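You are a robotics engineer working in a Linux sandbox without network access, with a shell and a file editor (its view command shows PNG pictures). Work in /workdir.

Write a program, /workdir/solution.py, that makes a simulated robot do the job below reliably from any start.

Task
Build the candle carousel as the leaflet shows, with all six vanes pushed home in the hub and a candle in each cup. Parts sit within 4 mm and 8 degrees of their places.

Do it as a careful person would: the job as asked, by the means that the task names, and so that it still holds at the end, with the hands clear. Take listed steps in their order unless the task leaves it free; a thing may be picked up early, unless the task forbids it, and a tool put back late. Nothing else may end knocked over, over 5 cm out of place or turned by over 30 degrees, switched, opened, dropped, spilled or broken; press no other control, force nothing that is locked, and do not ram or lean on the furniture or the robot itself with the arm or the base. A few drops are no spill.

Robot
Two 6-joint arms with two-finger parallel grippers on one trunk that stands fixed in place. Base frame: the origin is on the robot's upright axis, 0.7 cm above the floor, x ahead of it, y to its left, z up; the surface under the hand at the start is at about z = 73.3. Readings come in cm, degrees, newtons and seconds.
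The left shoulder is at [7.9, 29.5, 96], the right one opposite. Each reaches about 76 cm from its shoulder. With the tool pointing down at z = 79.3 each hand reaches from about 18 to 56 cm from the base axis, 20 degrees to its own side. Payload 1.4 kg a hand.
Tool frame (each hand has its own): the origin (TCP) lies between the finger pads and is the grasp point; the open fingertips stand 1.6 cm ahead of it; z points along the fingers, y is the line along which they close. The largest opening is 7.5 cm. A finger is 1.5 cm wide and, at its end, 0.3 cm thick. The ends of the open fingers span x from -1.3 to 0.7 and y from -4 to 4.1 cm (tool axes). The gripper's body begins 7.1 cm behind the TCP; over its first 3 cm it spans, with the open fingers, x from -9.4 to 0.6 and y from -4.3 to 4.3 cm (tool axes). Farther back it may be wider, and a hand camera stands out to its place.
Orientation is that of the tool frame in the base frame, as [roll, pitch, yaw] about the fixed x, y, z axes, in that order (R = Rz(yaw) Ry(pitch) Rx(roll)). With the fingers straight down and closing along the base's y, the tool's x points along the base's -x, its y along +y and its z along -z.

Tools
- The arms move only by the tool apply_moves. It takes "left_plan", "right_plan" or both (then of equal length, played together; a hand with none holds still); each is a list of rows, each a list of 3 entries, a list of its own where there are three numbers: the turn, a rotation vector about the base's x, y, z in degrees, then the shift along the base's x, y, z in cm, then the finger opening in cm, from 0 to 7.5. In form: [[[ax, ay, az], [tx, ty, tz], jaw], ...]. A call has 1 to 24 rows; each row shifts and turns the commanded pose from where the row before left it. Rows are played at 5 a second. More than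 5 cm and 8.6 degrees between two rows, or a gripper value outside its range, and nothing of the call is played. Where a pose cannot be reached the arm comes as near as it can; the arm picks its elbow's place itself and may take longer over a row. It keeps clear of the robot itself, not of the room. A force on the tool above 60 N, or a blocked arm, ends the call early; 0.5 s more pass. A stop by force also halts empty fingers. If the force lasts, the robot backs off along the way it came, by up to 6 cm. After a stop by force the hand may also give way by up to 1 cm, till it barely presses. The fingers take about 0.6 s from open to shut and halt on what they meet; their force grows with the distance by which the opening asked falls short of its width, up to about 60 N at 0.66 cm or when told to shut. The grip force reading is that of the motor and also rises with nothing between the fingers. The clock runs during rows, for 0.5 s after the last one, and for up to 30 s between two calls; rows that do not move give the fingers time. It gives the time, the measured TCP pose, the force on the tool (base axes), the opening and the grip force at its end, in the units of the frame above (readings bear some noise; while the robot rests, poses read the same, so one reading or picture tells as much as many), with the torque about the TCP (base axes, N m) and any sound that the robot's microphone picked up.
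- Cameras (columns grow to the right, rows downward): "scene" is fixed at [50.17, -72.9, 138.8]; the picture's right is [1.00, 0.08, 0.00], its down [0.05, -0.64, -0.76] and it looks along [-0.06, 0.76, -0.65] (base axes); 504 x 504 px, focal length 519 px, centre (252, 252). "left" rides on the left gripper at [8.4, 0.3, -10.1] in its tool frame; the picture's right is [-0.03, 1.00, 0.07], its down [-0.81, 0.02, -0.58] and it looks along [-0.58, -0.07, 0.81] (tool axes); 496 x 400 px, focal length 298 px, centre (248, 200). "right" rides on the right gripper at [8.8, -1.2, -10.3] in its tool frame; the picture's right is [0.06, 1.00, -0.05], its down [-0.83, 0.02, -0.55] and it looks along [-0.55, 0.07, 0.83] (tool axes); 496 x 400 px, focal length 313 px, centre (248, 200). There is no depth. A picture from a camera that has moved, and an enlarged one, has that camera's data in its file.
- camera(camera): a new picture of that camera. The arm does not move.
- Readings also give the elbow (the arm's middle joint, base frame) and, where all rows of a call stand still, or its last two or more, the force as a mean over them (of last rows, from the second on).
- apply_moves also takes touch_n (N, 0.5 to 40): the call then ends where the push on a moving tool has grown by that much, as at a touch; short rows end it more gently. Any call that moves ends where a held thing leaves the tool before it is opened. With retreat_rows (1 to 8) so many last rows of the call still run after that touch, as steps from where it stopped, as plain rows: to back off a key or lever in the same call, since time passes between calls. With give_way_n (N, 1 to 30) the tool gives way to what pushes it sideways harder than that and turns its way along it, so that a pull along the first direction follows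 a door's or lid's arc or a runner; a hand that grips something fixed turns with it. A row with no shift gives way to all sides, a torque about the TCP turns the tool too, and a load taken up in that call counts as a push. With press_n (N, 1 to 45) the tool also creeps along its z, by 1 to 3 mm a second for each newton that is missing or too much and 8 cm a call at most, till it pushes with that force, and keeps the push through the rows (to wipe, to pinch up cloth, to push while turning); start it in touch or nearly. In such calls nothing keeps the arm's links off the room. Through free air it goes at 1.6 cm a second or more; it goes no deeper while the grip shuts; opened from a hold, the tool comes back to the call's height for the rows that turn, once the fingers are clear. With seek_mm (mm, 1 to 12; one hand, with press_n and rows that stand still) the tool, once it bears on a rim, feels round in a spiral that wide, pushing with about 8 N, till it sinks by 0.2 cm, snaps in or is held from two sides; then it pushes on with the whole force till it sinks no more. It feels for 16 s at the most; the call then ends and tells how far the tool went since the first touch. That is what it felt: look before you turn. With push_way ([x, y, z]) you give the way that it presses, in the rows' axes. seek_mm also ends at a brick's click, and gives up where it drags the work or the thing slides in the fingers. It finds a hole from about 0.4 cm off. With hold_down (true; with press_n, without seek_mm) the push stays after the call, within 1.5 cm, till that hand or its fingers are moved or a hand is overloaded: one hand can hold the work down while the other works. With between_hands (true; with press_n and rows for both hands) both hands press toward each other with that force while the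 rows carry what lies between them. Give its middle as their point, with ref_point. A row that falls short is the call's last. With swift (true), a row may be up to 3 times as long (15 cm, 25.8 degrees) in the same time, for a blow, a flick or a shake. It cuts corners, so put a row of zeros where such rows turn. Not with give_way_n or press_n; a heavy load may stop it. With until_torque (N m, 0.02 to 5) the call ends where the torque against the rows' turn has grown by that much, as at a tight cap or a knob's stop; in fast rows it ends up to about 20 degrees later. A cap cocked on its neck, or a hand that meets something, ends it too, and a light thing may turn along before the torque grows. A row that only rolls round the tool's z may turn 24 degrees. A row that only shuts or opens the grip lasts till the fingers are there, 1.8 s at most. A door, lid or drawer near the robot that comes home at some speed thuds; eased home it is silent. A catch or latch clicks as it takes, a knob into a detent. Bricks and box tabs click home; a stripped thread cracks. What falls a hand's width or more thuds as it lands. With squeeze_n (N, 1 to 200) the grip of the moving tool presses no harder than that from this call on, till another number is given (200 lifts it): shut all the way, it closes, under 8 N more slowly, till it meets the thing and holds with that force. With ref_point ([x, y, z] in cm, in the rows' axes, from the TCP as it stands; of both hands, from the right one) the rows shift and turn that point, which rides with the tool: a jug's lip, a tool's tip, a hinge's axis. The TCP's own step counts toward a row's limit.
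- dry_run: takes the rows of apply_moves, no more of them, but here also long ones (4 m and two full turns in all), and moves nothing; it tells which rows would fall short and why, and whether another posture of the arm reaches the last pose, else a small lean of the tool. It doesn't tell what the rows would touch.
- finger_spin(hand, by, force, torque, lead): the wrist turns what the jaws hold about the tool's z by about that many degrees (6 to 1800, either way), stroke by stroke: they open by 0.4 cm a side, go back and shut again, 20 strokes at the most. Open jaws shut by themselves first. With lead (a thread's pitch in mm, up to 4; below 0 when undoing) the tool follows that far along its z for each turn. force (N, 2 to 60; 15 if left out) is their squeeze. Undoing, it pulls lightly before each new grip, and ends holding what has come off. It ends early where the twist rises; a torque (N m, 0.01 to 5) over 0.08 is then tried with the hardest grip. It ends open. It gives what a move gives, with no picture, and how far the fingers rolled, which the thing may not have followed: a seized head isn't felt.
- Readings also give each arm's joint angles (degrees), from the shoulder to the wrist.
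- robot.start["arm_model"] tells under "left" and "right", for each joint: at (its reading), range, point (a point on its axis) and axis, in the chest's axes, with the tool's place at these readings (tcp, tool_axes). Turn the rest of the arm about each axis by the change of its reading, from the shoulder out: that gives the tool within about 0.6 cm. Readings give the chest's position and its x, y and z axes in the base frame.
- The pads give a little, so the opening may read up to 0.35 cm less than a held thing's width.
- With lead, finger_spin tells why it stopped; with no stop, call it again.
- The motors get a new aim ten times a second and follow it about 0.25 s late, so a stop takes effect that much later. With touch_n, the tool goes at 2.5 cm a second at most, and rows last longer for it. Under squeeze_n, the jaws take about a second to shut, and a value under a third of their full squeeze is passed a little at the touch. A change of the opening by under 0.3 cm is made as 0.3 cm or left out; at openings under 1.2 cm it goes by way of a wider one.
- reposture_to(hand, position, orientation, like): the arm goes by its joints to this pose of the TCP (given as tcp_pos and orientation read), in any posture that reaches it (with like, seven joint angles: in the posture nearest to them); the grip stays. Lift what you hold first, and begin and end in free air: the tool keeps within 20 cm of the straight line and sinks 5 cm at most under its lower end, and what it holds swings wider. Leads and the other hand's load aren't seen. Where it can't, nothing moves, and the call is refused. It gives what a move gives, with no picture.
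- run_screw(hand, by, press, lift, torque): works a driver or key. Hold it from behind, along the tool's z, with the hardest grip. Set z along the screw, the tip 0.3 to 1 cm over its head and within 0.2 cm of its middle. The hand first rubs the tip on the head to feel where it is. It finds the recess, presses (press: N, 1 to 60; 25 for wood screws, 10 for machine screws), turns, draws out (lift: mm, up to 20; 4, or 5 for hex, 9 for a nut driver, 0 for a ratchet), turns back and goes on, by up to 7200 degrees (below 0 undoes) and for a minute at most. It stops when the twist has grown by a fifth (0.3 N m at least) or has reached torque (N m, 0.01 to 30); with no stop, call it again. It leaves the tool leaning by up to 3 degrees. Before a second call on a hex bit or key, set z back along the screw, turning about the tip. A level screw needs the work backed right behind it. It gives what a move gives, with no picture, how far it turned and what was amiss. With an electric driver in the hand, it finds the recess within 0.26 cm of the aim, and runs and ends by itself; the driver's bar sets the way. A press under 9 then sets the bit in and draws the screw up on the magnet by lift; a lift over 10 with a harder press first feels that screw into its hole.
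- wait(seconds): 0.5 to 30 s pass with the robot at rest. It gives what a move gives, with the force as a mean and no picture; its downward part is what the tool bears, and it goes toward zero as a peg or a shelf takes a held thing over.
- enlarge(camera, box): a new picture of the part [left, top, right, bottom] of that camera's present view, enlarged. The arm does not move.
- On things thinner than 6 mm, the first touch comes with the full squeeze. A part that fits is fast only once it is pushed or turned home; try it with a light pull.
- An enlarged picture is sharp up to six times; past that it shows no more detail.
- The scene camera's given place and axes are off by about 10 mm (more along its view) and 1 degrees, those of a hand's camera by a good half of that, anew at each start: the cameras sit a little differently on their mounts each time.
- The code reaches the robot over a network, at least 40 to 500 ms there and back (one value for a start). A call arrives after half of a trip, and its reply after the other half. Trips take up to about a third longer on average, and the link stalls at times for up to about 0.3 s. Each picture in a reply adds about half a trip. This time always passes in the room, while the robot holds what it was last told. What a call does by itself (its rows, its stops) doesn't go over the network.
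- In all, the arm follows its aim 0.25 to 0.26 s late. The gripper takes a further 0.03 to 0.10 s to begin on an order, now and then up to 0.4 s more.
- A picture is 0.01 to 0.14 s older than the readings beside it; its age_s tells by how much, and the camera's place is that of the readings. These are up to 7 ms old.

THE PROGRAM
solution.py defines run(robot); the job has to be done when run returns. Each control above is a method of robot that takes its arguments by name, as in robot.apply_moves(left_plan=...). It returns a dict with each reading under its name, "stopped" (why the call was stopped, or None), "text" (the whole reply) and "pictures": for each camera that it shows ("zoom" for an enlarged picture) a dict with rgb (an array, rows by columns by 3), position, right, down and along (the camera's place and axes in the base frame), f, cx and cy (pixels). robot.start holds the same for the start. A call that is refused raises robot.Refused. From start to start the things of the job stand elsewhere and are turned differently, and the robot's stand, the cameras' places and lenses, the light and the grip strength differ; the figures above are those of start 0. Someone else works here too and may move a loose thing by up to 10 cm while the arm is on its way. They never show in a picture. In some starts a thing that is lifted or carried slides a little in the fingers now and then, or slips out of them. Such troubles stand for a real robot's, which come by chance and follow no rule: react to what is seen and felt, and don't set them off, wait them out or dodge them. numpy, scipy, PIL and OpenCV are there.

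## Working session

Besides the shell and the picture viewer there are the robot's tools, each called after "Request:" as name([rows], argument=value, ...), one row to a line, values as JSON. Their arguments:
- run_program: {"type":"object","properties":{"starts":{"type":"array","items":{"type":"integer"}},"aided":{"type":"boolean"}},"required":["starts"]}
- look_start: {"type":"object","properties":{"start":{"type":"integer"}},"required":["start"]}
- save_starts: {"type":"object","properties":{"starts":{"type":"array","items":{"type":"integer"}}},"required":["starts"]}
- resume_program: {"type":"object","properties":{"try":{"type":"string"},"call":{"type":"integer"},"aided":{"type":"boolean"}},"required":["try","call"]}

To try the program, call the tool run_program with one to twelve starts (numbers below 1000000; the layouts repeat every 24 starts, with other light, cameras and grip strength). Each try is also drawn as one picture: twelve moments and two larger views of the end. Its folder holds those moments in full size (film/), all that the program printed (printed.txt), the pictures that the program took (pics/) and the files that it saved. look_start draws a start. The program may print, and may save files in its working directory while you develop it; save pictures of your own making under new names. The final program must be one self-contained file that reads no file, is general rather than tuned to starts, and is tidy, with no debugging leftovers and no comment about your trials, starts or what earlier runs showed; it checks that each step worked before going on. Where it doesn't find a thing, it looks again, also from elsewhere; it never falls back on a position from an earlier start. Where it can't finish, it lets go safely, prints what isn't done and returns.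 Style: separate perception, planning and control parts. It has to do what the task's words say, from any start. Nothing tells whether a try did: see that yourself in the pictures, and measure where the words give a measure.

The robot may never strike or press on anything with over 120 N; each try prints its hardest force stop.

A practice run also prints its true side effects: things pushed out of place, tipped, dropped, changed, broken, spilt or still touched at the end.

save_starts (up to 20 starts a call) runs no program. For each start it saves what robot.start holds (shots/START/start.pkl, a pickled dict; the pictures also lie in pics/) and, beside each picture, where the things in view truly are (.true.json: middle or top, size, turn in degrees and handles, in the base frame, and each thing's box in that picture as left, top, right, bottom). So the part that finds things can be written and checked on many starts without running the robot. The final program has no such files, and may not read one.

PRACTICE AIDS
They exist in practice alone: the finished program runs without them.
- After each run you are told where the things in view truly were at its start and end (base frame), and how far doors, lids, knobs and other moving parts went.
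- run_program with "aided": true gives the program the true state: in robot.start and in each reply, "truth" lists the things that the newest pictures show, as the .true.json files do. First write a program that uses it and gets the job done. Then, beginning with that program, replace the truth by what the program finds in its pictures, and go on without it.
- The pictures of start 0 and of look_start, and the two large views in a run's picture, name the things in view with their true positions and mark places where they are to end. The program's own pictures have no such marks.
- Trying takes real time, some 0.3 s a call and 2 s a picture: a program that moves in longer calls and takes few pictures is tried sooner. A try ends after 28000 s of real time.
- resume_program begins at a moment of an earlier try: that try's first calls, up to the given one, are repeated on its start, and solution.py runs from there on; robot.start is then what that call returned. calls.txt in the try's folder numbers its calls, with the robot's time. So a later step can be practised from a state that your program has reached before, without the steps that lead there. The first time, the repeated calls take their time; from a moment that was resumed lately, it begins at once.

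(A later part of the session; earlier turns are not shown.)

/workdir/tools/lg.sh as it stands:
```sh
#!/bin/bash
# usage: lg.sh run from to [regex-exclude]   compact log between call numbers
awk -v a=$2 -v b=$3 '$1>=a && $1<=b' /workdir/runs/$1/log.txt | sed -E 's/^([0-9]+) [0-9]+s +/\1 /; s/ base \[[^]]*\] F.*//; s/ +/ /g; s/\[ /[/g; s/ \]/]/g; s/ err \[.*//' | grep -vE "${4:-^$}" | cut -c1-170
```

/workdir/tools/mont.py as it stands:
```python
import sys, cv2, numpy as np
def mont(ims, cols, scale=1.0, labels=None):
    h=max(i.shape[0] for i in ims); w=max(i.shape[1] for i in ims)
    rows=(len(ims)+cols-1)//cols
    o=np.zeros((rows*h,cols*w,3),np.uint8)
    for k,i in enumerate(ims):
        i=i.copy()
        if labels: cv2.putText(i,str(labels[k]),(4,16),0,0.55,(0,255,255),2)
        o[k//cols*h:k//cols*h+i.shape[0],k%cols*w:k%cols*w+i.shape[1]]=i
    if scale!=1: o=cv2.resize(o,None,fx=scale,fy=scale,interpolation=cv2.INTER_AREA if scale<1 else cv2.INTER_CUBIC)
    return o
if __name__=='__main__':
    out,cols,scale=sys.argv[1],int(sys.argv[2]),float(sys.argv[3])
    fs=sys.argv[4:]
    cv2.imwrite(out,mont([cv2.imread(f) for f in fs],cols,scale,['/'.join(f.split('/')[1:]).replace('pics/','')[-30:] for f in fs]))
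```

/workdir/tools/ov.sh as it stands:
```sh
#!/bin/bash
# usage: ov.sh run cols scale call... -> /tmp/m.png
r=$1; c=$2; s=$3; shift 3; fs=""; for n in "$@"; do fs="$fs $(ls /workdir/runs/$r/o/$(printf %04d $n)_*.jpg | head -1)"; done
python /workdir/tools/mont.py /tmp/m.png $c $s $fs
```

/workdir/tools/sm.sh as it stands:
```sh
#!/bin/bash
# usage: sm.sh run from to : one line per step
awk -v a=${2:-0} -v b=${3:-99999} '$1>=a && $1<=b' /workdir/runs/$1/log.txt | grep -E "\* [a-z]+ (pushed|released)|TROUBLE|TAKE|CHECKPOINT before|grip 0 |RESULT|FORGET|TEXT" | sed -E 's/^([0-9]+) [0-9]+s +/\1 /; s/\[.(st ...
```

```bash
cd /workdir && tools/sm.sh 038_start615 0 | cut -c1-300 | head -8; N=$(grep -m1 TROUBLE runs/038_start615/log.txt | cut -d' ' -f1); tools/lg.sh 038_start615 $((N-25)) $((N+4)) | cut -c1-200; echo; tools/sm.sh 038_start485 0 | cut -c1-420
```

```text
70 turntable;70 l:turntable [49 27 83.88] t20 y-20;g0.48;3N:0.01;9N:0.01;rel [-0. 0.01 0.2];
123 candle;123 l:candle [31 45 77.19] t15 y-13;g1.57;3N:0.08;9N:-0.05;rel [0.02 0.01 0.58];
210 candle;210 l:candle [28 48 76.19] t10 y34;g1.57;3N:-0.07;9N:-0.06;rel [0.02 0.01 0.77];
278 candle;278 l:candle [60 50 76.28] t30 y22;g1.57;3N:0.23;9N:-0.;14N:-0.;rel [-0. 0.01 0.32];
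333 candle;333 l:candle [55 40 78.33] t41 y-253;g1.76;356 TROUBLE the left arm finds no free way ;
359 candle;360 TROUBLE the left arm finds no free way ;
363 candle;364 TROUBLE the left arm finds no free way ;
331 glide left 1 [37.92 7.34 84.47] q [-34. 20. 114. 17. -8. 24.]
332 see left base True q0.92 n139 s1 [-0.08 -0.07 0.03 0.11 -0.19 -0.02]
332 see left candle True q0.97 n71 s1 [0.01 0.09 -0.04 -0.93 -0.6 0.]
333 see right base True q0.93 n305 s0 [-0.02 0. 0.03 -0.02 0.12 -0.03]
333 see right candle True q0.90 n69 s1 [-0.02 -0.05 0.02 -0.75 -0.12 0.77]
333 * candle released [-0. 0.01 0.32] [0.01 -0. -0. -0.14 0.29 0.]
333 CHECKPOINT before candle scale 0.9679
333 PLAN 7.1 left relay None 5.5s
333 TAKE left candle [55.23 40.71 78.33] cost 3.5 tilt 41 yaw -253 [0. 0. 4.2] [-0.15 0. 1.03]
337 glide left 3 [54.6 41.12 85.63] q [28. 60. 57. 61. -37. -73.]
338 see left candle True q0.96 n98 s6 [-0.42 -0.07 0.4 0.52 -0.72 -3.86]
340 glide left 1 [55.24 41.29 82.66] q [28. 64. 57. 56. -38. -73.]
341 see left candle True q0.96 n98 s8 [0.01 0.02 0.26 0.34 -0.55 -0.99]
342 steer 1 True 1.5->0.7 [0.12 0.05 -0.79 -0.32 -0.56 -0.18]
344 glide left 1 [55.05 41.13 80.41] q [28. 67. 57. 54. -38. -73.]
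344 steer 0 True 0.6->0.6 [0.08 0.03 -0. -0.37 -0.01 -0.19]
345 see left candle True q0.97 n98 s14 [0.07 -0.01 0.23 0.4 -0.63 -0.7]
347 steer 2 True 1.4->1.4 [0.01 -0.02 -0.23 -0.56 -0.18 -0.23]
347 * tool grasping [-0.01 0.01 0.23 0.56 0.18 0.23]
348 grip 0 1.76 33.0
350 glide left 1 [54.35 40.74 83.67] q [28. 63. 57. 61. -38. -73.]
351 regain left candle True from 0.91 [-0.71 -0.76 -0.56 -2.54 0.94 2.38]
352 see scene base True q0.88 n359 s19 [-0.15 -0.14 0.09 -0.02 0.11 0.26]
356 glide right 1 [24.82 -54.67 105.43] q [-52. -1. 88. 68. 1. -2.]
356 TROUBLE the left arm finds no free way ['step', 'fit_from_above', 'start_in', 'go', 'move', 'route', 'route', 'route', 'route']
356 CHECKPOINT stock scale 0.9679
357 regain left candle True from 0.80 [0.01 -0.03 0. -1.75 0.2 8.56]
358 see scene board True q0.86 n265 s9 [-0.02 -0.02 0.06 -0.02 -0.01 0.02]
359 see scene base True q0.88 n372 s2 [-0.01 -0.01 0.01 -0.02 0.04 0.07]
359 CHECKPOINT before candle scale 0.9681
359 PLAN 4.0 left relay None 0.0s
360 see scene base True q0.88 n372 s1 [-0.01 -0.01 0.01 -0.02 0.03 0.04]
360 TROUBLE the left arm finds no free way ['step', 'fit_from_above', 'start_in', 'go', 'move', 'route', 'route', 'route', 'route']
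360 CHECKPOINT stock scale 0.9681

67 FORGET candle [53.61 38.19 77.52];77 FORGET candle [51.42 -5.12 77.33];
85 turntable;85 l:turntable [47 18 84.66] t25 y-13;g0.49;3N:0.02;9N:0.03;rel [0.03 0.01 0.14];
150 candle;150 r:candle [27 15 77.74] t15 y71;g1.66;3N:-0.07;9N:-0.12;rel [0.02 0.03 0.53];
218 candle;218 l:candle [29 41 77.2] t15 y12;g1.66;3N:-0.08;9N:-0.06;rel [0.01 0. 1.2];
289 candle;289 l:candle [54 27 77.64] t10 y13;g1.66;3N:-0.03;9N:-0.07;rel [-0.01 0.03 0.55];
353 candle;353 TROUBLE there is no way to grasp a candle ;353 FORGET candle [69.05 -13.08 78.17];
360 candle;360 l:candle [52 37 77.41] t20 y-252;g1.66;3N:-0.01;9N:-0.01;rel [-0. 0.03 0.32];
425 post;425 l:post [49 29 84.6] t35 y1;g1.57;3N:-0.02;9N:0.;rel [0. 0.02 0.27];
488 post;488 l:post [49 35 83.26] t20 y-0;g1.56;3N:-0.01;9N:-0.01;rel [-0.02 0. 0.09];
546 bridge;546 r:bridge [29 4 75.6] t35 y-267;g2.48;3N:-0.04;9N:-0.08;rel [0. 0.08 0.84];
626 hub;626 r:hub [34 17 77.57] t25 y70;g1.47;732 TROUBLE the hub does not go in ;
735 hub;3N:1.87;9N:1.88;14N:1.86;20N:1.81;28N:1.73;864 TROUBLE the hub does not go in ;
869 hub;880 TROUBLE there is no way to grasp a hub ;880 FORGET hub [29.52 9.75 77.77];
895 hub;895 r:hub [29 9 77.71] t30 y77;g1.45;3N:2.01;9N:2.;14N:1.98;20N:1.94;28N:1.92;956 TROUBLE the hub does not go in ;
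961 hub;3N:2.04;9N:2.07;14N:2.06;20N:1.94;1041 TEXT stopped in row 7 (right hand): the force on the tool passed its limit at 78 N (the readings are from after the stop); the commanded pose is now the measured one ['stopped in row 7 (right hand): the force on the tool passed its limit at 78 N (the readings are from after the stop); the commanded pose is now the measured one'];1042 TROUBLE the right arm was stopped on 
1047 hub;1052 l:hub [36 22 86.76] t38 y-264;1082 TROUBLE the fingers do not get to the hub ;
1091 hub;1094 l:hub [35 10 86.] t39 y-264;1124 TROUBLE the fingers do not get to the hub ;
1130 hub;1137 l:hub [34 11 86.46] t39 y12;1163 TEXT None ['left hand out of reach, approached as far as the arm can: row 2 (row 2: the arm would meet the other arm; short by 0.4 cm and 0.0 degrees)'];1163 TROUBLE the left arm was stopped on its way ;
1166 hub;1177 TROUBLE there is no way to grasp a hub ;1178 TEXT dry right hand would fall short: row 3, 4, 5 (row 3: the arm would meet the robot's body; short by 1.0 cm and 0.0 degrees; no clear posture reaches the last pose from here; it does with the tool turned by [-3.0, 7.0, 13.0] degrees about the base axes);1179 TEXT dry right hand would fall short: row 3, 6 (row 3: the arm would meet the robot's body; short b
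1201 hub;1201 r:hub [28 9 77.59] t25 y-245;g1.48;3N:-0.08;9N:-0.06;rel [-0.04 0. 0.29];
1289 vane;1289 r:vane [29 -17 76.01] t2 y-263;g1.03;1323 l:vane [34. -10 90] t45 y-119;1348 TEXT None ['left hand out of reach, approached as far as the arm can: row 1 (row 1: the arm would meet the other arm; short by 1.3 cm and 2.0 degrees)'];1348 TROUBLE the left arm was stopped on its way ;
1358 vane;1363 l:vane [28 -22 98.22] t35 y13;1364 TEXT dry left hand would fall short: row 12, 13, 14, 15, 16, 17, 18, 19, 20, 21, 23 (row 12: joint 4 at its end (1 is at the shoulder); short by 0.6 cm and 2.0 degrees; no clear posture reaches the last pose from here; it does with the tool turned by [-29.0, -6.0, 2.0] degrees about the base axes);1364 TROUBLE a move can't be made (it would fall short) ;
1367 vane;1370 l:vane [43 -22 98.32] t59 y-18;1375 TEXT dry left hand would fall short: row 1 (row 1: the arm can't take that pose from this posture; short by 2.5 cm and 7.0 degrees; another posture of the arm reaches the last pose);1375 TROUBLE a move can't be made (it would fall short) ;1376 TEXT dry left hand would fall short: row 1, 2 (row 1: the arm can't take that pose from this posture; short by 1.7 cm and 7.0
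1388 vane;1391 l:vane [28 -21 89.53] t40 y17;1392 TEXT dry left hand would fall short: row 1 (row 1: the arm can't take that pose from this posture; short by 2.8 cm and 7.0 degrees; another posture of the arm reaches the last pose);1392 TROUBLE a move can't be made (it would fall short) ;
1395 vane;1398 l:vane [35 -22 98.96] t51 y-0;1399 TEXT dry left hand would fall short: row 1, 2 (row 1: the arm can't take that pose from this posture; short by 2.2 cm and 7.0 degrees; another posture of the arm reaches the last pose);1399 TROUBLE a move can't be made (it would fall short) ;1403 TEXT dry left hand would fall short: row 1, 2 (row 1: the arm can't take that pose from this posture; short by 1.2 cm and 7
1406 vane;1409 l:vane [28 -22 89.91] t21 y43;1410 TEXT dry left hand would fall short: row 1, 2, 7, 9, 11, 17 (row 1: the arm can't take that pose from this posture; short by 1.1 cm and 7.0 degrees; no clear posture reaches the last pose from here; it does with the tool turned by [-22.0, -19.0, 5.0] degrees about the base axes);1410 TROUBLE a move can't be made (it would fall short) ;
1413 vane;1416 l:vane [34 -22 109.29] t50 y-0;1417 TEXT dry left hand would fall short: row 1, 2 (row 1: the arm can't take that pose from this posture; short by 0.5 cm and 7.0 degrees; no clear posture reaches the last pose from here; it does with the tool turned by [-27.0, -9.0, -10.0] degrees about the base axes);1417 TROUBLE a move can't be made (it would fall short) ;1421 TEXT dry left hand would fall short: row
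1424 vane;1427 l:vane [26 -21 98.11] t49 y3;1428 TEXT dry left hand would fall short: row 1, 2 (row 1: the arm can't take that pose from this posture; short by 2.3 cm and 7.0 degrees; another posture of the arm reaches the last pose);1428 TROUBLE a move can't be made (it would fall short) ;
1431 vane;1434 l:vane [26 -21 109.17] t50 y-1;1435 TEXT dry left hand would fall short: row 1, 2 (row 1: the arm can't take that pose from this posture; short by 1.3 cm and 7.0 degrees; no clear posture reaches the last pose from here; it does with the tool turned by [-13.0, -5.0, -5.0] degrees about the base axes);1435 TROUBLE a move can't be made (it would fall short) ;1437 TEXT dry left hand would fall short: row 
```

```bash
cd /workdir && tools/sm.sh 038_start613 0 | cut -c1-300; grep -h TEXT runs/038_start*/log.txt | cut -c1-260 | awk '{k=$4$5$6$7$8$9$10$11$12$13$14; if(c[k]++<2) print}' | head -20
```

```text
72 turntable;72 l:turntable [47 31. 83] t20 y-6;g0.46;3N:-0.;9N:0.;rel [0. 0.01 0.05];
122 candle;122 l:candle [31 50 75.57] t15 y36;g1.62;3N:0.28;9N:-0.04;14N:-0.04;rel [0.02 0.01 0.67];
200 candle;200 l:candle [32 38 76.25] t10 y1;g1.62;3N:0.18;9N:-0.08;rel [0.04 0.01 1.68];
263 candle;263 l:candle [51 37 76.15] t35 y0;g1.62;3N:0.33;9N:0.23;14N:0.07;20N:-0.01;rel [0.08 0.02 4.45];
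368 candle;368 l:candle [51 41 76.29] t35 y0;g1.62;3N:0.38;9N:-0.06;14N:-0.03;rel [0.11 0.01 3.7];
430 post;430 l:post [56 37 82.09] t20 y-1;g1.51;3N:-0.01;9N:-0.01;rel [-0.02 0.01 0.25];
496 post;496 l:post [57. 42 82] t25 y-0;g1.51;3N:-0.03;9N:-0.02;rel [-0.03 0.02 0.18];
559 bridge;559 l:bridge [32 16 74.24] t20 y-98;g2.44;3N:0.01;9N:0.02;rel [-0.02 0.06 0.23];
624 hub;624 l:hub [36 32 76.22] t15 y5;g1.42;3N:-0.06;9N:-0.05;rel [-0.08 0.01 0.22];
694 vane;694 r:vane [33 -7 75.73] t20 y88;g0.99;712 l:vane [41 -11 87.93] t68 y-75;g0.09;743 r:hub [43 9 94.82] t65 y51;g4.9;8N:0.02;14N:-0.03;rel [-0.03 0.03 1.32];
797 vane;797 r:vane [54 -6 74.95] t17 y-4;g0.99;816 l:vane [33 -9 89.48] t43 y-141;831 TEXT None ['left hand out of reach, approached as far as the arm can: row 1 (row 1: the arm would meet the other arm; short by 2.3 cm and 5.0 degrees)'];831 TROUBLE the left arm was stopped on its way ;832 TEXT dr
838 vane;849 TROUBLE there is no way to grasp a vane ;851 FORGET vane [30.23 -11.9 78.62];
858 vane;858 r:vane [27 5 73.79] t11 y-262;g1.04;891 l:vane [32 -9 88.12] t58 y-109;922 TROUBLE the fingers do not get to the vane ;
933 vane;936 l:vane [32 -21 87.5] t67 y-101;967 TROUBLE the fingers do not get to the vane ;
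972 vane;977 l:vane [25 -20 89.59] t61 y-112;1006 TROUBLE the fingers do not get to the vane ;
1011 vane;1014 l:vane [41 -20 87.52] t65 y-157;1038 TROUBLE the fingers do not get to the vane ;
1049 vane;1052 l:vane [44 -19 87.84] t46 y42;1065 TEXT None ["left hand out of reach, approached as far as the arm can: row 1 (row 1: the arm can't take that pose from this posture; short by 1.7 cm and 7.0 degrees)"];1065 TROUBLE the left arm was stopped on its way ;
1068 vane;1071 l:vane [36. -19 88] t46 y42;1098 TROUBLE the fingers do not get to the vane ;
1103 vane;1106 l:vane [32 -22 84.78] t54 y37;1133 TROUBLE the fingers do not get to the vane ;
1144 vane;1147 l:vane [26 -19 98.11] t58 y-144;g0.12;1181 r:hub [44 10 95.13] t65 y-0;g4.9;1231 TEXT dry left hand would fall short: row 1 (row 1: joint 4 at its end (1 is at the shoulder); short by 1.3 cm and 5.0 degrees; no clear posture reaches the last pose from here; it does with the tool turne
1239 vane;1242 r:hub [45 8 95.08] t65 y58;g4.9;8N:0.74;14N:0.11;20N:0.1;rel [0.05 0.03 1.62];
1307 vane;1307 r:vane [40 -23 75.75] t6 y84;g0.99;1328 l:vane [41 -21 87.32] t81 y-78;1359 TROUBLE the fingers do not get to the vane ;
1364 vane;1373 l:vane [33 -21 87.99] t61 y-104;1404 TROUBLE the fingers do not get to the vane ;
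1409 vane;1418 l:vane [26 -21 88.22] t66 y-110;1449 TROUBLE the fingers do not get to the vane ;
1460 vane;1463 l:vane [33 -10 88.88] t46 y-116;g0.12;1494 r:hub [45 8 95.1] t67 y-1;g4.9;8N:0.6;14N:0.09;20N:0.07;rel [0.21 0.05 5.58];
1561 vane;1561 r:vane [49 -24 75.77] t5 y84;g0.96;1582 l:vane [41 -21 87.4] t81 y-79;1613 TROUBLE the fingers do not get to the vane ;
1618 vane;1627 l:vane [33 -21 86.94] t81 y-79;1660 TROUBLE the fingers do not get to the vane ;
1665 vane;1668 l:vane [26 -21 88.06] t63 y-111;g0.12;1703 r:hub [46 7 95.09] t70 y-2;g4.9;8N:0.92;14N:0.14;20N:0.13;rel [0.1 0.04 4.58];
1773 vane;1773 r:vane [30 -24 74.68] t1 y-247;g1.16;1803 l:vane [33 -21 86.75] t78 y-113;1804 TEXT dry left hand would fall short: row 9 (row 9: joint 3 at its end (1 is at the shoulder); short by 0.4 cm and 0.0 degrees; another posture of the arm reaches the last pose);1804 TROUBLE a move can't be 
1809 vane;1812 l:vane [26 -21 87.95] t61 y-130;1843 TROUBLE the fingers do not get to the vane ;
1848 vane;1853 l:vane [33 -9 88.11] t51 y-115;g0.12;1887 r:hub [48 5 95.06] t70 y-5;g4.9;8N:0.79;14N:0.28;20N:0.13;26N:0.14;rel [0.18 0.03 3.44];
1962 vane;1962 l:vane [30 -12 73.8] t22 y-177;1983 TEXT None ['left hand out of reach, approached as far as the arm can: row 2 (row 2: joint 4, 6 at its end (1 is at the shoulder); short by 0.6 cm and 2.0 degrees)'];1983 TROUBLE the left arm was stopped on its way ;1984 TEXT dry left hand would fall
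1986 vane;1986 r:vane [30 -11 74.64] t17 y4;1987 TEXT dry left hand would fall short: row 1 (row 1: joint 4, 6 at its end (1 is at the shoulder); short by 1.0 cm and 2.0 degrees; no clear posture reaches the last pose from here; it does with the tool turned by [7.0, -13.0, 2.0] degrees about the bas
1990 vane;1990 l:vane [30 -11 74.64] t12 y-177;1996 TROUBLE the vane has moved ;
2012 vane;2012 r:vane [30 -11 75.] t12 y0;g1.07;2040 l:vane [37 26 89.78] t26 y-14;2052 TEXT None ['left hand out of reach, approached as far as the arm can: row 1 (row 1: joint 4 at its end (1 is at the shoulder); short by 0.4 cm and 2.0 degrees)'];2052 TROUBLE the left arm was stopped on its way ;
2055 vane;2058 l:vane [29 26 89.11] t36 y-4;g0.12;2096 r:hub [49 4 95.14] t70 y1;g4.9;2256 TROUBLE the vane does not go in ;
2262 vane;2265 r:hub [50 4 95.2] t65 y60;g4.9;2447 TROUBLE the vane does not go in ;
2460 vane;2465 r:hub [50 4 95.15] t68 y58;g4.9;2505 TROUBLE the vane or its seat is not where it should be ;
2511 vane;2516 r:hub [50 5. 95] t65 y25;g4.9;2536 r:hub [50 5 95.37] t65 y-0;g4.9;2557 r:hub [50 5 95.26] t65 y0;g4.9;2577 r:hub [50 5 95.17] t65 y0;g4.9;2603 r:hub [49 5 95.19] t65 y0;g4.9;2624 r:hub [50 5 95.2] t65 y-0;g4.9;2806 TROUBLE the vane does not go in ;
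2812 vane;2817 r:hub [50 4 95.21] t65 y59;g4.9;2853 TROUBLE the vane or its seat is not where it should be ;
2863 vane;2868 r:hub [50 6 95.15] t64 y25;2869 TEXT dry right hand would fall short: row 8, 9, 10, 11, 12, 14, 15, 16, 17, 18, 19 (row 8: the arm would meet the other arm; short by 0.8 cm and 3.0 degrees; no clear posture reaches the last pose from here);2869 TROUBLE a move can't be made (it would f
2872 vane;2881 TROUBLE there is no way to grasp a vane ;2881 FORGET vane [43.47 36.14 83.46];2895 FORGET vane [61.09 8.78 76.3];
2896 vane;2896 l:vane [38 34 75.13] t10 y-16;2930 TROUBLE the fingers do not get to the vane ;2934 RESULT ['vane'];

1041 1844s   TEXT stopped in row 7 (right hand): the force on the tool passed its limit at 78 N (the readings are from after the stop); the commanded pose is now the measured one ['stopped in row 7 (right hand): the force on the tool passed its limit at 78 N (
1163 2102s   TEXT None ['left hand out of reach, approached as far as the arm can: row 2 (row 2: the arm would meet the other arm; short by 0.4 cm and 0.0 degrees)']
1178 2135s   TEXT dry right hand would fall short: row 3, 4, 5 (row 3: the arm would meet the robot's body; short by 1.0 cm and 0.0 degrees; no clear posture reaches the last pose from here; it does with the tool turned by [-3.0, 7.0, 13.0] degrees about the b
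1179 2135s   TEXT dry right hand would fall short: row 3, 6 (row 3: the arm would meet the robot's body; short by 0.4 cm and 0.0 degrees; no clear posture reaches the last pose from here; it does with the tool turned by [-12.0, 8.0, 5.0] degrees about the base
1348 2464s   TEXT None ['left hand out of reach, approached as far as the arm can: row 1 (row 1: the arm would meet the other arm; short by 1.3 cm and 2.0 degrees)']
1364 2512s   TEXT dry left hand would fall short: row 12, 13, 14, 15, 16, 17, 18, 19, 20, 21, 23 (row 12: joint 4 at its end (1 is at the shoulder); short by 0.6 cm and 2.0 degrees; no clear posture reaches the last pose from here; it does with the tool turned
1375 2531s   TEXT dry left hand would fall short: row 1 (row 1: the arm can't take that pose from this posture; short by 2.5 cm and 7.0 degrees; another posture of the arm reaches the last pose)
1376 2531s   TEXT dry left hand would fall short: row 1, 2 (row 1: the arm can't take that pose from this posture; short by 1.7 cm and 7.0 degrees; no clear posture reaches the last pose from here; it does with the tool turned by [-10.0, -11.0, 3.0] degrees ab
1377 2532s   TEXT dry left hand would fall short: row 1 (row 1: the arm can't take that pose from this posture; short by 2.5 cm and 7.0 degrees; no clear posture reaches the last pose from here; it does with the tool turned by [-28.0, -5.0, -9.0] degrees about
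1382 2535s   TEXT dry left hand would fall short: row 1, 2 (row 1: the arm can't take that pose from this posture; short by 0.8 cm and 7.0 degrees; another posture of the arm reaches the last pose)
1410 2568s   TEXT dry left hand would fall short: row 1, 2, 7, 9, 11, 17 (row 1: the arm can't take that pose from this posture; short by 1.1 cm and 7.0 degrees; no clear posture reaches the last pose from here; it does with the tool turned by [-22.0, -19.0, 5
1065 1954s   TEXT None ["left hand out of reach, approached as far as the arm can: row 1 (row 1: the arm can't take that pose from this posture; short by 1.7 cm and 7.0 degrees)"]
1231 2287s   TEXT dry left hand would fall short: row 1 (row 1: joint 4 at its end (1 is at the shoulder); short by 1.3 cm and 5.0 degrees; no clear posture reaches the last pose from here; it does with the tool turned by [5.0, 4.0, -14.0] degrees about the ba
1804 3710s   TEXT dry left hand would fall short: row 9 (row 9: joint 3 at its end (1 is at the shoulder); short by 0.4 cm and 0.0 degrees; another posture of the arm reaches the last pose)
1984 4170s   TEXT dry left hand would fall short: row 1 (row 1: joint 4, 6 at its end (1 is at the shoulder); short by 0.6 cm and 1.0 degrees; no clear posture reaches the last pose from here; it does with the tool turned by [0.0, -15.0, -2.0] degrees about th
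2869 7313s   TEXT dry right hand would fall short: row 8, 9, 10, 11, 12, 14, 15, 16, 17, 18, 19 (row 8: the arm would meet the other arm; short by 0.8 cm and 3.0 degrees; no clear posture reaches the last pose from here)
```

```bash
cd /workdir && awk '$1>=812 && $1<=838' runs/038_start613/log.txt | tr -s ' ' | cut -c1-230; echo; awk '$1>=886 && $1<=922' runs/038_start613/log.txt | grep -v ' see ' | tr -s ' ' | cut -c1-230; grep -h 'glide left' runs/038_start613/log.txt | awk '$1>700 && $1<1200' | tr -s ' ' | cut -c1-160 | awk 'NR%3==0'
```

```text
815 1527s glide right 2 [ 36.04 -12.04 87.02] q [ 32. 15. 113. 45. 12. -98.] err [ 0.13 0.51 -0.44 0.4 -0.26 0.03]
816 1528s regain right vane False from 0.58 
816 1528s see right vane True q0.74 n46 s30 [ 0.13 0.1 -2.53 -2.85 -9.1 -0.8 ]
816 1528s TAKE left vane [33.55 -9.21 89.48] cost 0.1 tilt 43 yaw -141 [9.4 0. 0. ] [-0.33 0. 0.56]
820 1541s glide left 3 [31.63 -3.16 95.89] q [-54. 0. 119. 17. -15. 85.] err [-0.06 -0.56 0.25 -1.42 -0.87 0.23]
821 1542s see right vane True q0.74 n70 s7 [ 0.07 -0.01 -0.47 -1.56 1.46 -0.37]
822 1543s see left tool True q0.82 n56 s15 [ 0.51 0.3 0.07 -0.46 -0.33 0.26]
822 1543s see left vane False q0.42 n69 s8 [-0.16 0. 0.01 0.16 2.06 0. ]
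823 1544s see left vane False q0.49 n41 s3 [-0.2 0.41 0.27 -0.69 -1.77 -0.6 ]
823 1544s see left tool True q0.90 n69 s1 [ 0.01 0.09 -0.13 -0.16 -0.92 -0.44]
824 1545s see right vane True q0.72 n66 s0 [ 0. 0. -0.02 -0.09 0.3 -0.03]
826 1548s glide left 1 [32.03 -4.81 94.62] q [-54. 6. 113. 19. -15. 83.] err [-0.76 0.66 0.01 -3.66 -0.67 0.49]
827 1548s see right vane True q0.71 n66 s0 [ 0. 0. -0.01 -0.07 0.12 0.04]
828 1549s see left tool True q0.88 n57 s2 [ 0.06 0.11 -0.03 -0.11 -0.13 -0.07]
828 1549s see left vane False q0.50 n63 s22 [-0.28 0.05 -0.12 0.51 1.15 -1.53]
829 1550s see left vane None q0.57 n53 s9 [-0.42 -0.09 -0.03 0.34 2.95 -2.6 ]
829 1550s see left tool True q0.89 n62 s1 [-0.02 0.02 -0.02 -0.5 -0.85 0.16]
830 1551s see right vane True q0.72 n67 s0 [-0. -0. -0. -0.05 -0.1 0.03]
831 1553s TEXT None ['left hand out of reach, approached as far as the arm can: row 1 (row 1: the arm would meet the other arm; short by 2.3 cm and 5.0 degrees)']
831 1553s TROUBLE the left arm was stopped on its way ['step', 'fit_vane', 'fetch', 'hand_over', '<lambda>', 'close_on', 'reach', '<lambda>', 'steer', 'play']
831 1553s CHECKPOINT stock scale 0.9986
832 1553s TEXT dry left hand would fall short: row 1, 2 (row 1: the arm would meet the other arm; short by 1.5 cm and 1.0 degrees; another posture of the arm reaches the last pose)
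833 1553s TEXT dry left hand would fall short: row 1, 2 (row 1: the arm would meet the other arm; short by 1.4 cm and 1.0 degrees; another posture of the arm reaches the last pose)
835 1555s glide left 1 [31.53 -4.12 95.07] q [-54. 4. 113. 22. -16. 84.] err [ 0.04 -0.75 0.02 -0.17 0.5 -0.22]
836 1557s regain right vane True [-0.06 0.01 -0.04 12.08 12.62 10.06]
837 1559s see scene board True q0.92 n237 s1 [-0.01 0.01 -0.02 -0. -0. -0.01]
838 1560s see scene base True q0.83 n283 s1 [-0.12 0.25 -0.07 0.02 -0.31 -0.87]
838 1560s CHECKPOINT before vane scale 0.9987
838 1560s PLAN none

886 1667s regain right vane True from 0.86 [ -0.05 -0.32 0.21 -2.02 -12.64 0.29]
890 1676s glide right 2 [ 35.9 -12.19 86.71] q [12. 40. 90. 64. 32. 47.] err [ 0.18 -0.61 0.31 -0.6 0.45 0.24]
891 1677s TAKE left vane [32.9 -9.71 88.12] cost 0.1 tilt 58 yaw -109 [9.4 0. 0. ] [-0.33 0. 0.56]
895 1689s glide left 2 [28.98 -6.26 95.2 ] q [-65. -2. 142. -31. 2. 64.] err [ 1.73 -3.04 1.45 7.56 -0.86 -2.83]
899 1695s glide left 1 [30.11 -8.08 93.9 ] q [-65. 6. 139. -35. 3. 64.] err [ 1.15 -1.97 1.77 5.69 -0.6 -3.53]
906 1704s steer 5 False 5.3->5.5 [-1.2 3.11 -1.48 -1.06 15.2 7.55]
908 1707s glide left 1 [ 31.26 -10.13 93.29] q [-65. 12. 136. -42. 3. 64.] err [ 0.58 -1.61 1.72 7.76 -0.06 -3.35]
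913 1716s steer 5 False 24.2->15.5 [-0.62 1.19 -2.15 2.58 10.04 3.01]
914 1717s regain right vane False from 0.67 
917 1720s regain right vane True from 0.66 [ 0.07 -0.08 -0.05 -4.17 -0.99 1.14]
922 1728s steer 5 False 23.4->19.6 [-0.82 1.53 -2.7 -2.38 10.81 3.55]
922 1728s * tool grasping [ 0.68 -1.34 3.19 2.82 -9.38 -4.22] base [-0.96 -2.78] F [-2.3, 4.2, 3.3] [0.6, 0.4, -1.4]
922 1728s TROUBLE the fingers do not get to the vane ['step', 'fit_vane', 'fetch', 'hand_over', '<lambda>', 'close_on', 'reach']
922 1728s CHECKPOINT stock scale 0.9986
724 1305s glide left 1 [37.57 -9.87 90.46] q [-64. 26. 125. -44. 24. 50.] err [ 0. 0.37 -0.06 -0.44 0.4 0.01]
766 1396s glide left 1 [43.56 22.89 93.91] q [ 15. 25. 125. -9. -76. -60.] err [-0.08 0.12 -0.3 0.45 -0.34 0.37]
792 1482s glide left 1 [41.75 25.21 94.73] q [ 20. 24. 121. 15. -78. -40.] err [-0.03 -0.46 -0.17 1.56 -0.39 1.21]
835 1555s glide left 1 [31.53 -4.12 95.07] q [-54. 4. 113. 22. -16. 84.] err [ 0.04 -0.75 0.02 -0.17 0.5 -0.22]
899 1695s glide left 1 [30.11 -8.08 93.9 ] q [-65. 6. 139. -35. 3. 64.] err [ 1.15 -1.97 1.77 5.69 -0.6 -3.53]
931 1748s glide left 3 [ 30.22 24.04 104.53] q [-12. -28. 114. 57. -13. 35.] err [ 8.04 5.2 -0.63 3.49 -6.37 6.67]
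955 1790s glide left 1 [ 31.51 -20.6 92.49] q [-72. 32. 114. -46. 11. 62.] err [-0.09 -0.31 2.79 3.14 -0.35 -3.88]
983 1833s glide left 1 [ 24.99 -16.82 94.65] q [-70. 14. 126. -34. -12. 54.] err [ 0.59 -0.55 0.6 5.8 -1.24 -0.47]
1016 1879s glide left 1 [ 38.21 -13.74 92.28] q [-54. 26. 124. -43. -17. 94.] err [-1.18 0.17 1.43 -0.28 4.58 -0.63]
1040 1909s glide left 1 [ 38.04 -14.19 91.59] q [-52. 27. 122. -41. -23. 95.] err [-0.56 -1.17 1.32 1.84 3.75 0.1 ]
1060 1949s glide left 1 [ 42.48 -15.19 91.8 ] q [-47. 38. 79. 19. -3. -89.] err [ 1.97 -3.55 12.66 -18.25 -5.51 0.04]
1086 1985s glide left 1 [ 35.49 -15.35 88.68] q [-52. 31. 101. -0. -6. -92.] err [-0.78 0.66 -1.43 -5.66 1.63 -1. ]
1112 2019s glide left 1 [ 32.98 -14.94 89.65] q [-46. 40. 88. 16. -36. -84.] err [-1.05 0.93 -1.53 -4.42 2.09 -0.19]
1142 2068s glide left 2 [ 28.98 25.68 100.99] q [ -5. -24. 118. 60. -20. 42.] err [ 3.01 3.62 -5.75 1.63 -2.11 2.92]
1159 2094s glide left 1 [ 26.12 -17. 100.26] q [-66. 11. 108. -1. -21. 81.] err [ 0.1 -0.88 0.74 -0.23 -1.09 -0.29]
```

```bash
cd /workdir && awk '$1>=1319 && $1<=1392' runs/038_start485/log.txt | grep -v ' see \|regain' | tr -s ' ' | cut -c1-200; grep -l reposture exp/*.py runs/*/calls.txt | head
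```

```text
1322 2422s glide right 3 [ 36.28 -12.7 88.17] q [ 7. 47. 90. 71. 52. 31.] err [ 2.2 -2.53 0.23 -1.54 -4. 4.95]
1323 2423s TAKE left vane [ 34. -10.86 90.03] cost 0.1 tilt 45 yaw -119 [9.4 0. 0. ] [-0.33 0. 0.56]
1325 2428s glide left 1 [29.58 -8.79 94.68] q [-62. 12. 111. 18. 1. 68.] err [ 4.04 -6.52 2.94 1.87 -3.61 0.05]
1329 2434s glide left 1 [ 30.36 -10.45 92.69] q [-62. 17. 109. 14. 0. 69.] err [ 3.31 -5.84 3.29 0.71 -2.42 -0.05]
1336 2444s steer 5 False 2.9->10.8 [ -0.62 4.08 11.15 -27.6 2.62 -3.51]
1340 2453s glide left 1 [ 30.08 -11.19 86.97] q [-63. 25. 110. 9. 1. 68.] err [ 2.88 -8.85 3.14 -1.17 -0.8 -0.36]
1345 2461s steer 5 False 45.0->18.8 [ 0.57 2.32 1.74 -19.54 2.28 -7.33]
1348 2464s TEXT None ['left hand out of reach, approached as far as the arm can: row 1 (row 1: the arm would meet the other arm; short by 1.3 cm and 2.0 degrees)']
1348 2464s TROUBLE the left arm was stopped on its way ['step', 'fit_vane', 'fetch', 'hand_over', '<lambda>', 'close_on', 'reach', '<lambda>', 'steer', 'play']
1348 2464s CHECKPOINT stock scale 1.0237
1350 2468s glide left 1 [ 31.34 -11.99 96.54] q [-66. 31. 74. 50. 13. 61.] err [-0.09 -3.18 2.87 1.06 -0.31 0.38]
1356 2492s glide left 1 [ 36.93 11.83 106.39] q [-26. 5. 82. 66. -15. 32.] err [ 5.18 0.57 2.94 3.57 -6. 9.94]
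1358 2497s * turntable inspected [True] [-0.02 0.06 3.2 ] [ 0. 0. 0. 0. -0. 0.] base [ 3.58 -0.31] F [-3.1, 1.5, -3.4] [3.0, -1.0, -1.5]
1358 2497s * candle inspected [True] [-0.13 0.02 1.07] [ 0. 0. 0. -0. 0. 0.] base [ 3.58 -0.31] F [-3.1, 1.5, -3.4] [3.0, -1.0, -1.5]
1358 2497s * candle inspected [True] [-0.1 0.02 1.58] [0. 0. 0. 0. 0. 0.] base [ 3.58 -0.31] F [-3.1, 1.5, -3.4] [3.0, -1.0, -1.5]
1358 2497s * candle inspected [True] [-0.03 0.03 1.06] [ 0. 0. 0. -0. -0. 0.] base [ 3.58 -0.31] F [-3.1, 1.5, -3.4] [3.0, -1.0, -1.5]
1358 2497s * candle inspected [True] [0.16 0.01 3.66] [ 0. 0. 0. 0. -0. 0.] base [ 3.58 -0.31] F [-3.1, 1.5, -3.4] [3.0, -1.0, -1.5]
1358 2497s * post inspected [False] [0.12 0. 0.17] [ 0. 0. 0. -0. 0. 0.] base [ 3.58 -0.31] F [-3.1, 1.5, -3.4] [3.0, -1.0, -1.5]
1358 2497s * post inspected [True] [0.01 0.01 2.52] [0. 0. 0. 0. 0. 0.] base [ 3.58 -0.31] F [-3.1, 1.5, -3.4] [3.0, -1.0, -1.5]
1358 2497s * bridge inspected [True] [0.14 0.72 1.4 ] [ 0. 0. 0. 0. -0. -0.] base [ 3.58 -0.31] F [-3.1, 1.5, -3.4] [3.0, -1.0, -1.5]
1358 2497s * hub inspected [True] [0.01 0.08 0.41] [ 0. 0. 0. 0. -0. -0.] base [ 3.58 -0.31] F [-3.1, 1.5, -3.4] [3.0, -1.0, -1.5]
1358 2497s CHECKPOINT before vane scale 1.0237
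1358 2499s PLAN -22.8 right relay (9.4, 0, 0) 1.5s
1362 2511s glide right 1 [ 27.19 -24.63 96.75] q [-10. -22. 130. 67. 18. 103.] err [ 5.7 5.2 -6.33 3.51 -4.28 3.91]
1363 2511s TAKE left vane [ 28.19 -22.37 98.22] cost 0.0 tilt 35 yaw 13 [9.4 0. 0. ] [-0.33 0. 0.56]
1364 2512s TEXT dry left hand would fall short: row 12, 13, 14, 15, 16, 17, 18, 19, 20, 21, 23 (row 12: joint 4 at its end (1 is at the shoulder); short by 0.6 cm and 2.0 degrees; no clear posture rea
1364 2512s TROUBLE a move can't be made (it would fall short) ['step', 'fit_vane', 'fetch', 'hand_over', '<lambda>', 'close_on', 'reach', 'go', 'move', '<lambda>', 'glide', 'follow', 'play']
1364 2512s CHECKPOINT stock scale 1.0237
1367 2514s CHECKPOINT before vane scale 1.0235
1367 2516s PLAN 14.2 right relay (9.4, 0, 0) 1.4s
1369 2522s glide right 1 [ 43.53 -25.03 97.27] q [ 1. -12. 129. 21. 2. 103.] err [ 4.02 2.75 -4.96 5.34 -5.71 2.06]
1370 2522s TAKE left vane [ 43.48 -22.25 98.32] cost 0.1 tilt 59 yaw -18 [9.4 0. 0. ] [-0.33 0. 0.56]
1372 2529s glide left 1 [ 43.04 -17.33 103.73] q [-43. 50. 34. 51. -17. -51.] err [ 2.48 -17.86 37.91 -27.98 -8.04 0.4 ]
1375 2531s TEXT dry left hand would fall short: row 1 (row 1: the arm can't take that pose from this posture; short by 2.5 cm and 7.0 degrees; another posture of the arm reaches the last pose)
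1375 2531s TROUBLE a move can't be made (it would fall short) ['step', 'fit_vane', 'fetch', 'hand_over', '<lambda>', 'close_on', 'reach', 'straight', '<lambda>', 'glide', 'follow', 'play']
1375 2531s CHECKPOINT stock scale 1.0230
1376 2531s TEXT dry left hand would fall short: row 1, 2 (row 1: the arm can't take that pose from this posture; short by 1.7 cm and 7.0 degrees; no clear posture reaches the last pose from here; it d
1377 2532s TEXT dry left hand would fall short: row 1 (row 1: the arm can't take that pose from this posture; short by 2.5 cm and 7.0 degrees; no clear posture reaches the last pose from here; it does
1378 2532s TEXT dry left hand would fall short: row 1 (row 1: the arm can't take that pose from this posture; short by 2.3 cm and 7.0 degrees; no clear posture reaches the last pose from here; it does
1382 2535s TEXT dry left hand would fall short: row 1, 2 (row 1: the arm can't take that pose from this posture; short by 0.8 cm and 7.0 degrees; another posture of the arm reaches the last pose)
1382 2535s TROUBLE a move can't be made (it would fall short) ['take_stock', 'inspect', 'aim_camera', 'go', 'move', '<lambda>', 'glide', 'follow', 'play']
1382 2535s CHECKPOINT stock scale 1.0230
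1383 2535s TEXT dry left hand would fall short: row 1, 2 (row 1: the arm can't take that pose from this posture; short by 1.7 cm and 7.0 degrees; no clear posture reaches the last pose from here; it d
1384 2535s TEXT dry left hand would fall short: row 1 (row 1: the arm can't take that pose from this posture; short by 2.5 cm and 7.0 degrees; no clear posture reaches the last pose from here; it does
1385 2536s TEXT dry left hand would fall short: row 1 (row 1: the arm can't take that pose from this posture; short by 2.3 cm and 7.0 degrees; no clear posture reaches the last pose from here; it does
1388 2538s CHECKPOINT before vane scale 1.0230
1388 2538s PLAN 9.6 right relay (9.4, 0, 0) 0.7s
1390 2543s glide right 1 [ 27.92 -24.38 87.97] q [-10. -18. 149. 37. 19. 91.] err [ 5.75 1.08 -4.17 4.93 -6.38 5.76]
1391 2544s TAKE left vane [ 28.17 -21.9 89.53] cost 0.1 tilt 40 yaw 17 [9.4 0. 0. ] [-0.33 0. 0.56]
1392 2544s TEXT dry left hand would fall short: row 1 (row 1: the arm can't take that pose from this posture; short by 2.8 cm and 7.0 degrees; another posture of the arm reaches the last pose)
1392 2544s TROUBLE a move can't be made (it would fall short) ['step', 'fit_vane', 'fetch', 'hand_over', '<lambda>', 'close_on', 'reach', 'go', 'move', '<lambda>', 'glide', 'follow', 'play']
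1392 2544s CHECKPOINT stock scale 1.0230
runs/017_start5/calls.txt
```

```bash
cd /workdir && awk '$1>=835 && $1<=895' runs/038_start613/log.txt | grep 'glide left' | tr -s ' ' | cut -c1-230; grep -n -i -B2 -A6 repost runs/017_start5/log.txt runs/017_start5/printed.txt | cut -c1-260 | head -40;  grep -c repost runs/017_start5/calls.txt; python - <<'E'
import re,glob,numpy as np
E=[]
for f in sorted(glob.glob('/workdir/runs/03[48]_start*/log.txt')):
    e=[]
    for l in open(f):
        if 'stopped on its way' in l: break
        if ' glide ' in l:
            v=np.array(l.split('err [')[1].strip(' ]\n').split(),float); e.append(v)
    e=np.abs(np.array(e)); E.append(e); print(f[14:26],len(e),np.percentile(e,50,axis=0).round(1),np.percentile(e,95,axis=0).round(1),e.max(0).round(1))
E=np.vstack(E); print(np.percentile(E.max(1),[50,90,95,99,99.9]))
E
tools/ov.sh 038_start613 3 0.8 816 821 822 827 828 837
```

```text
835 1555s glide left 1 [31.53 -4.12 95.07] q [-54. 4. 113. 22. -16. 84.] err [ 0.04 -0.75 0.02 -0.17 0.5 -0.22]
862 1644s glide left 2 [ 26.52 52.05 107.54] q [44. -6. 88. 70. 8. -2.] err [ 6.94 5.11 0.17 -1.68 -8.41 3.01]
895 1689s glide left 2 [28.98 -6.26 95.2 ] q [-65. -2. 142. -31. 2. 64.] err [ 1.73 -3.04 1.45 7.56 -0.86 -2.83]
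2
034_start240 249 [0.1 0.2 0.2 0.2 0.1 0.1] [0.3 0.8 0.8 0.8 0.3 0.5] [0.4 1.6 2.2 1.4 0.6 1.1]
034_start244 233 [0.1 0.2 0.3 0.2 0.1 0.1] [0.3 0.7 1.  1.  0.3 0.6] [0.6 1.1 1.7 2.7 0.7 1.9]
034_start247 272 [0.1 0.2 0.2 0.3 0.1 0.1] [0.2 0.5 0.7 1.3 0.4 0.7] [0.5 1.5 1.4 1.9 0.5 1.6]
034_start251 268 [0.1 0.2 0.2 0.3 0.1 0.1] [0.3 0.7 0.8 0.8 0.4 0.5] [0.5 1.1 1.4 1.4 1.  1. ]
034_start252 223 [0.1 0.2 0.2 0.2 0.1 0.1] [0.2 0.5 0.6 0.6 0.4 0.4] [0.4 1.1 1.2 1.4 0.6 1.1]
034_start253 234 [0.1 0.2 0.2 0.3 0.1 0.1] [0.3 0.7 1.  1.  0.4 0.6] [0.6 2.1 6.5 2.7 0.7 1.4]
034_start254 241 [0.1 0.2 0.2 0.2 0.1 0.1] [0.2 0.7 0.7 0.7 0.4 0.4] [0.4 1.1 1.2 1.  0.6 0.8]
034_start255 27 [0.1 0.2 0.2 0.2 0.2 0.2] [0.3 0.7 0.6 0.4 0.3 0.7] [0.4 1.  0.8 0.5 0.3 0.9]
034_start256 173 [0.1 0.2 0.2 0.2 0.1 0.1] [0.2 0.6 0.8 1.1 0.4 0.6] [0.4 1.  1.4 1.8 0.9 0.8]
034_start257 232 [0.1 0.2 0.2 0.2 0.1 0.1] [0.2 0.6 0.7 1.3 0.3 0.7] [0.3 1.1 1.  1.8 0.6 1. ]
034_start258 228 [0.1 0.2 0.2 0.2 0.1 0.1] [0.2 0.7 0.8 0.7 0.4 0.4] [0.3 1.  1.9 1.2 0.5 0.9]
034_start259 257 [0.1 0.2 0.2 0.2 0.1 0.1] [0.3 0.8 0.9 0.8 0.4 0.5] [0.6 1.4 1.6 1.6 0.9 0.7]
038_start485 163 [0.1 0.3 0.2 0.2 0.1 0.1] [0.3 0.9 1.  0.7 0.3 0.4] [0.5 1.8 3.2 1.7 0.5 0.8]
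038_start488 232 [0.1 0.2 0.2 0.3 0.1 0.1] [0.2 0.7 0.6 0.9 0.4 0.6] [0.5 1.  2.  2.2 0.8 1.4]
038_start600 238 [0.1 0.2 0.2 0.2 0.1 0.1] [0.3 0.6 0.7 0.8 0.4 0.4] [0.4 1.2 1.2 1.3 0.8 0.9]
038_start604 245 [0.1 0.2 0.2 0.2 0.1 0.1] [0.3 0.7 0.9 1.2 0.4 0.8] [0.7 1.2 3.4 2.5 0.9 1.7]
038_start607 229 [0.1 0.2 0.2 0.2 0.1 0.1] [0.3 0.7 1.  2.  0.4 1.4] [0.4 1.1 1.9 3.1 0.7 2.5]
038_start611 265 [0.1 0.2 0.2 0.2 0.1 0.1] [0.3 0.7 0.7 1.  0.3 0.6] [0.9 1.3 1.5 1.7 0.6 1.1]
038_start612 228 [0.1 0.2 0.3 0.3 0.1 0.1] [0.3 0.7 0.9 1.3 0.4 0.7] [0.4 1.5 1.9 2.1 0.7 1.2]
038_start613 138 [0.1 0.3 0.2 0.2 0.1 0.1] [0.3 0.7 0.8 0.8 0.4 0.5] [0.8 1.1 2.5 3.7 0.9 1.2]
038_start615 66 [0.1 0.3 0.3 0.2 0.1 0.1] [0.3 1.  1.3 0.8 0.3 0.4] [0.6 1.4 1.8 1.3 0.7 0.6]
038_start616 238 [0.1 0.2 0.3 0.2 0.1 0.1] [0.2 0.7 0.9 0.7 0.4 0.3] [0.4 2.5 1.7 2.  3.6 0.6]
038_start617 245 [0.1 0.2 0.2 0.2 0.1 0.1] [0.3 0.7 0.8 0.9 0.4 0.5] [0.7 0.8 1.9 1.2 0.7 1. ]
038_start619 42 [0.1 0.3 0.4 0.2 0.2 0.1] [0.2 1.4 0.9 0.7 0.6 0.3] [0.2 3.1 1.2 1.2 1.3 0.7]
[0.42   0.89   1.1275 1.7635 3.1135]
```

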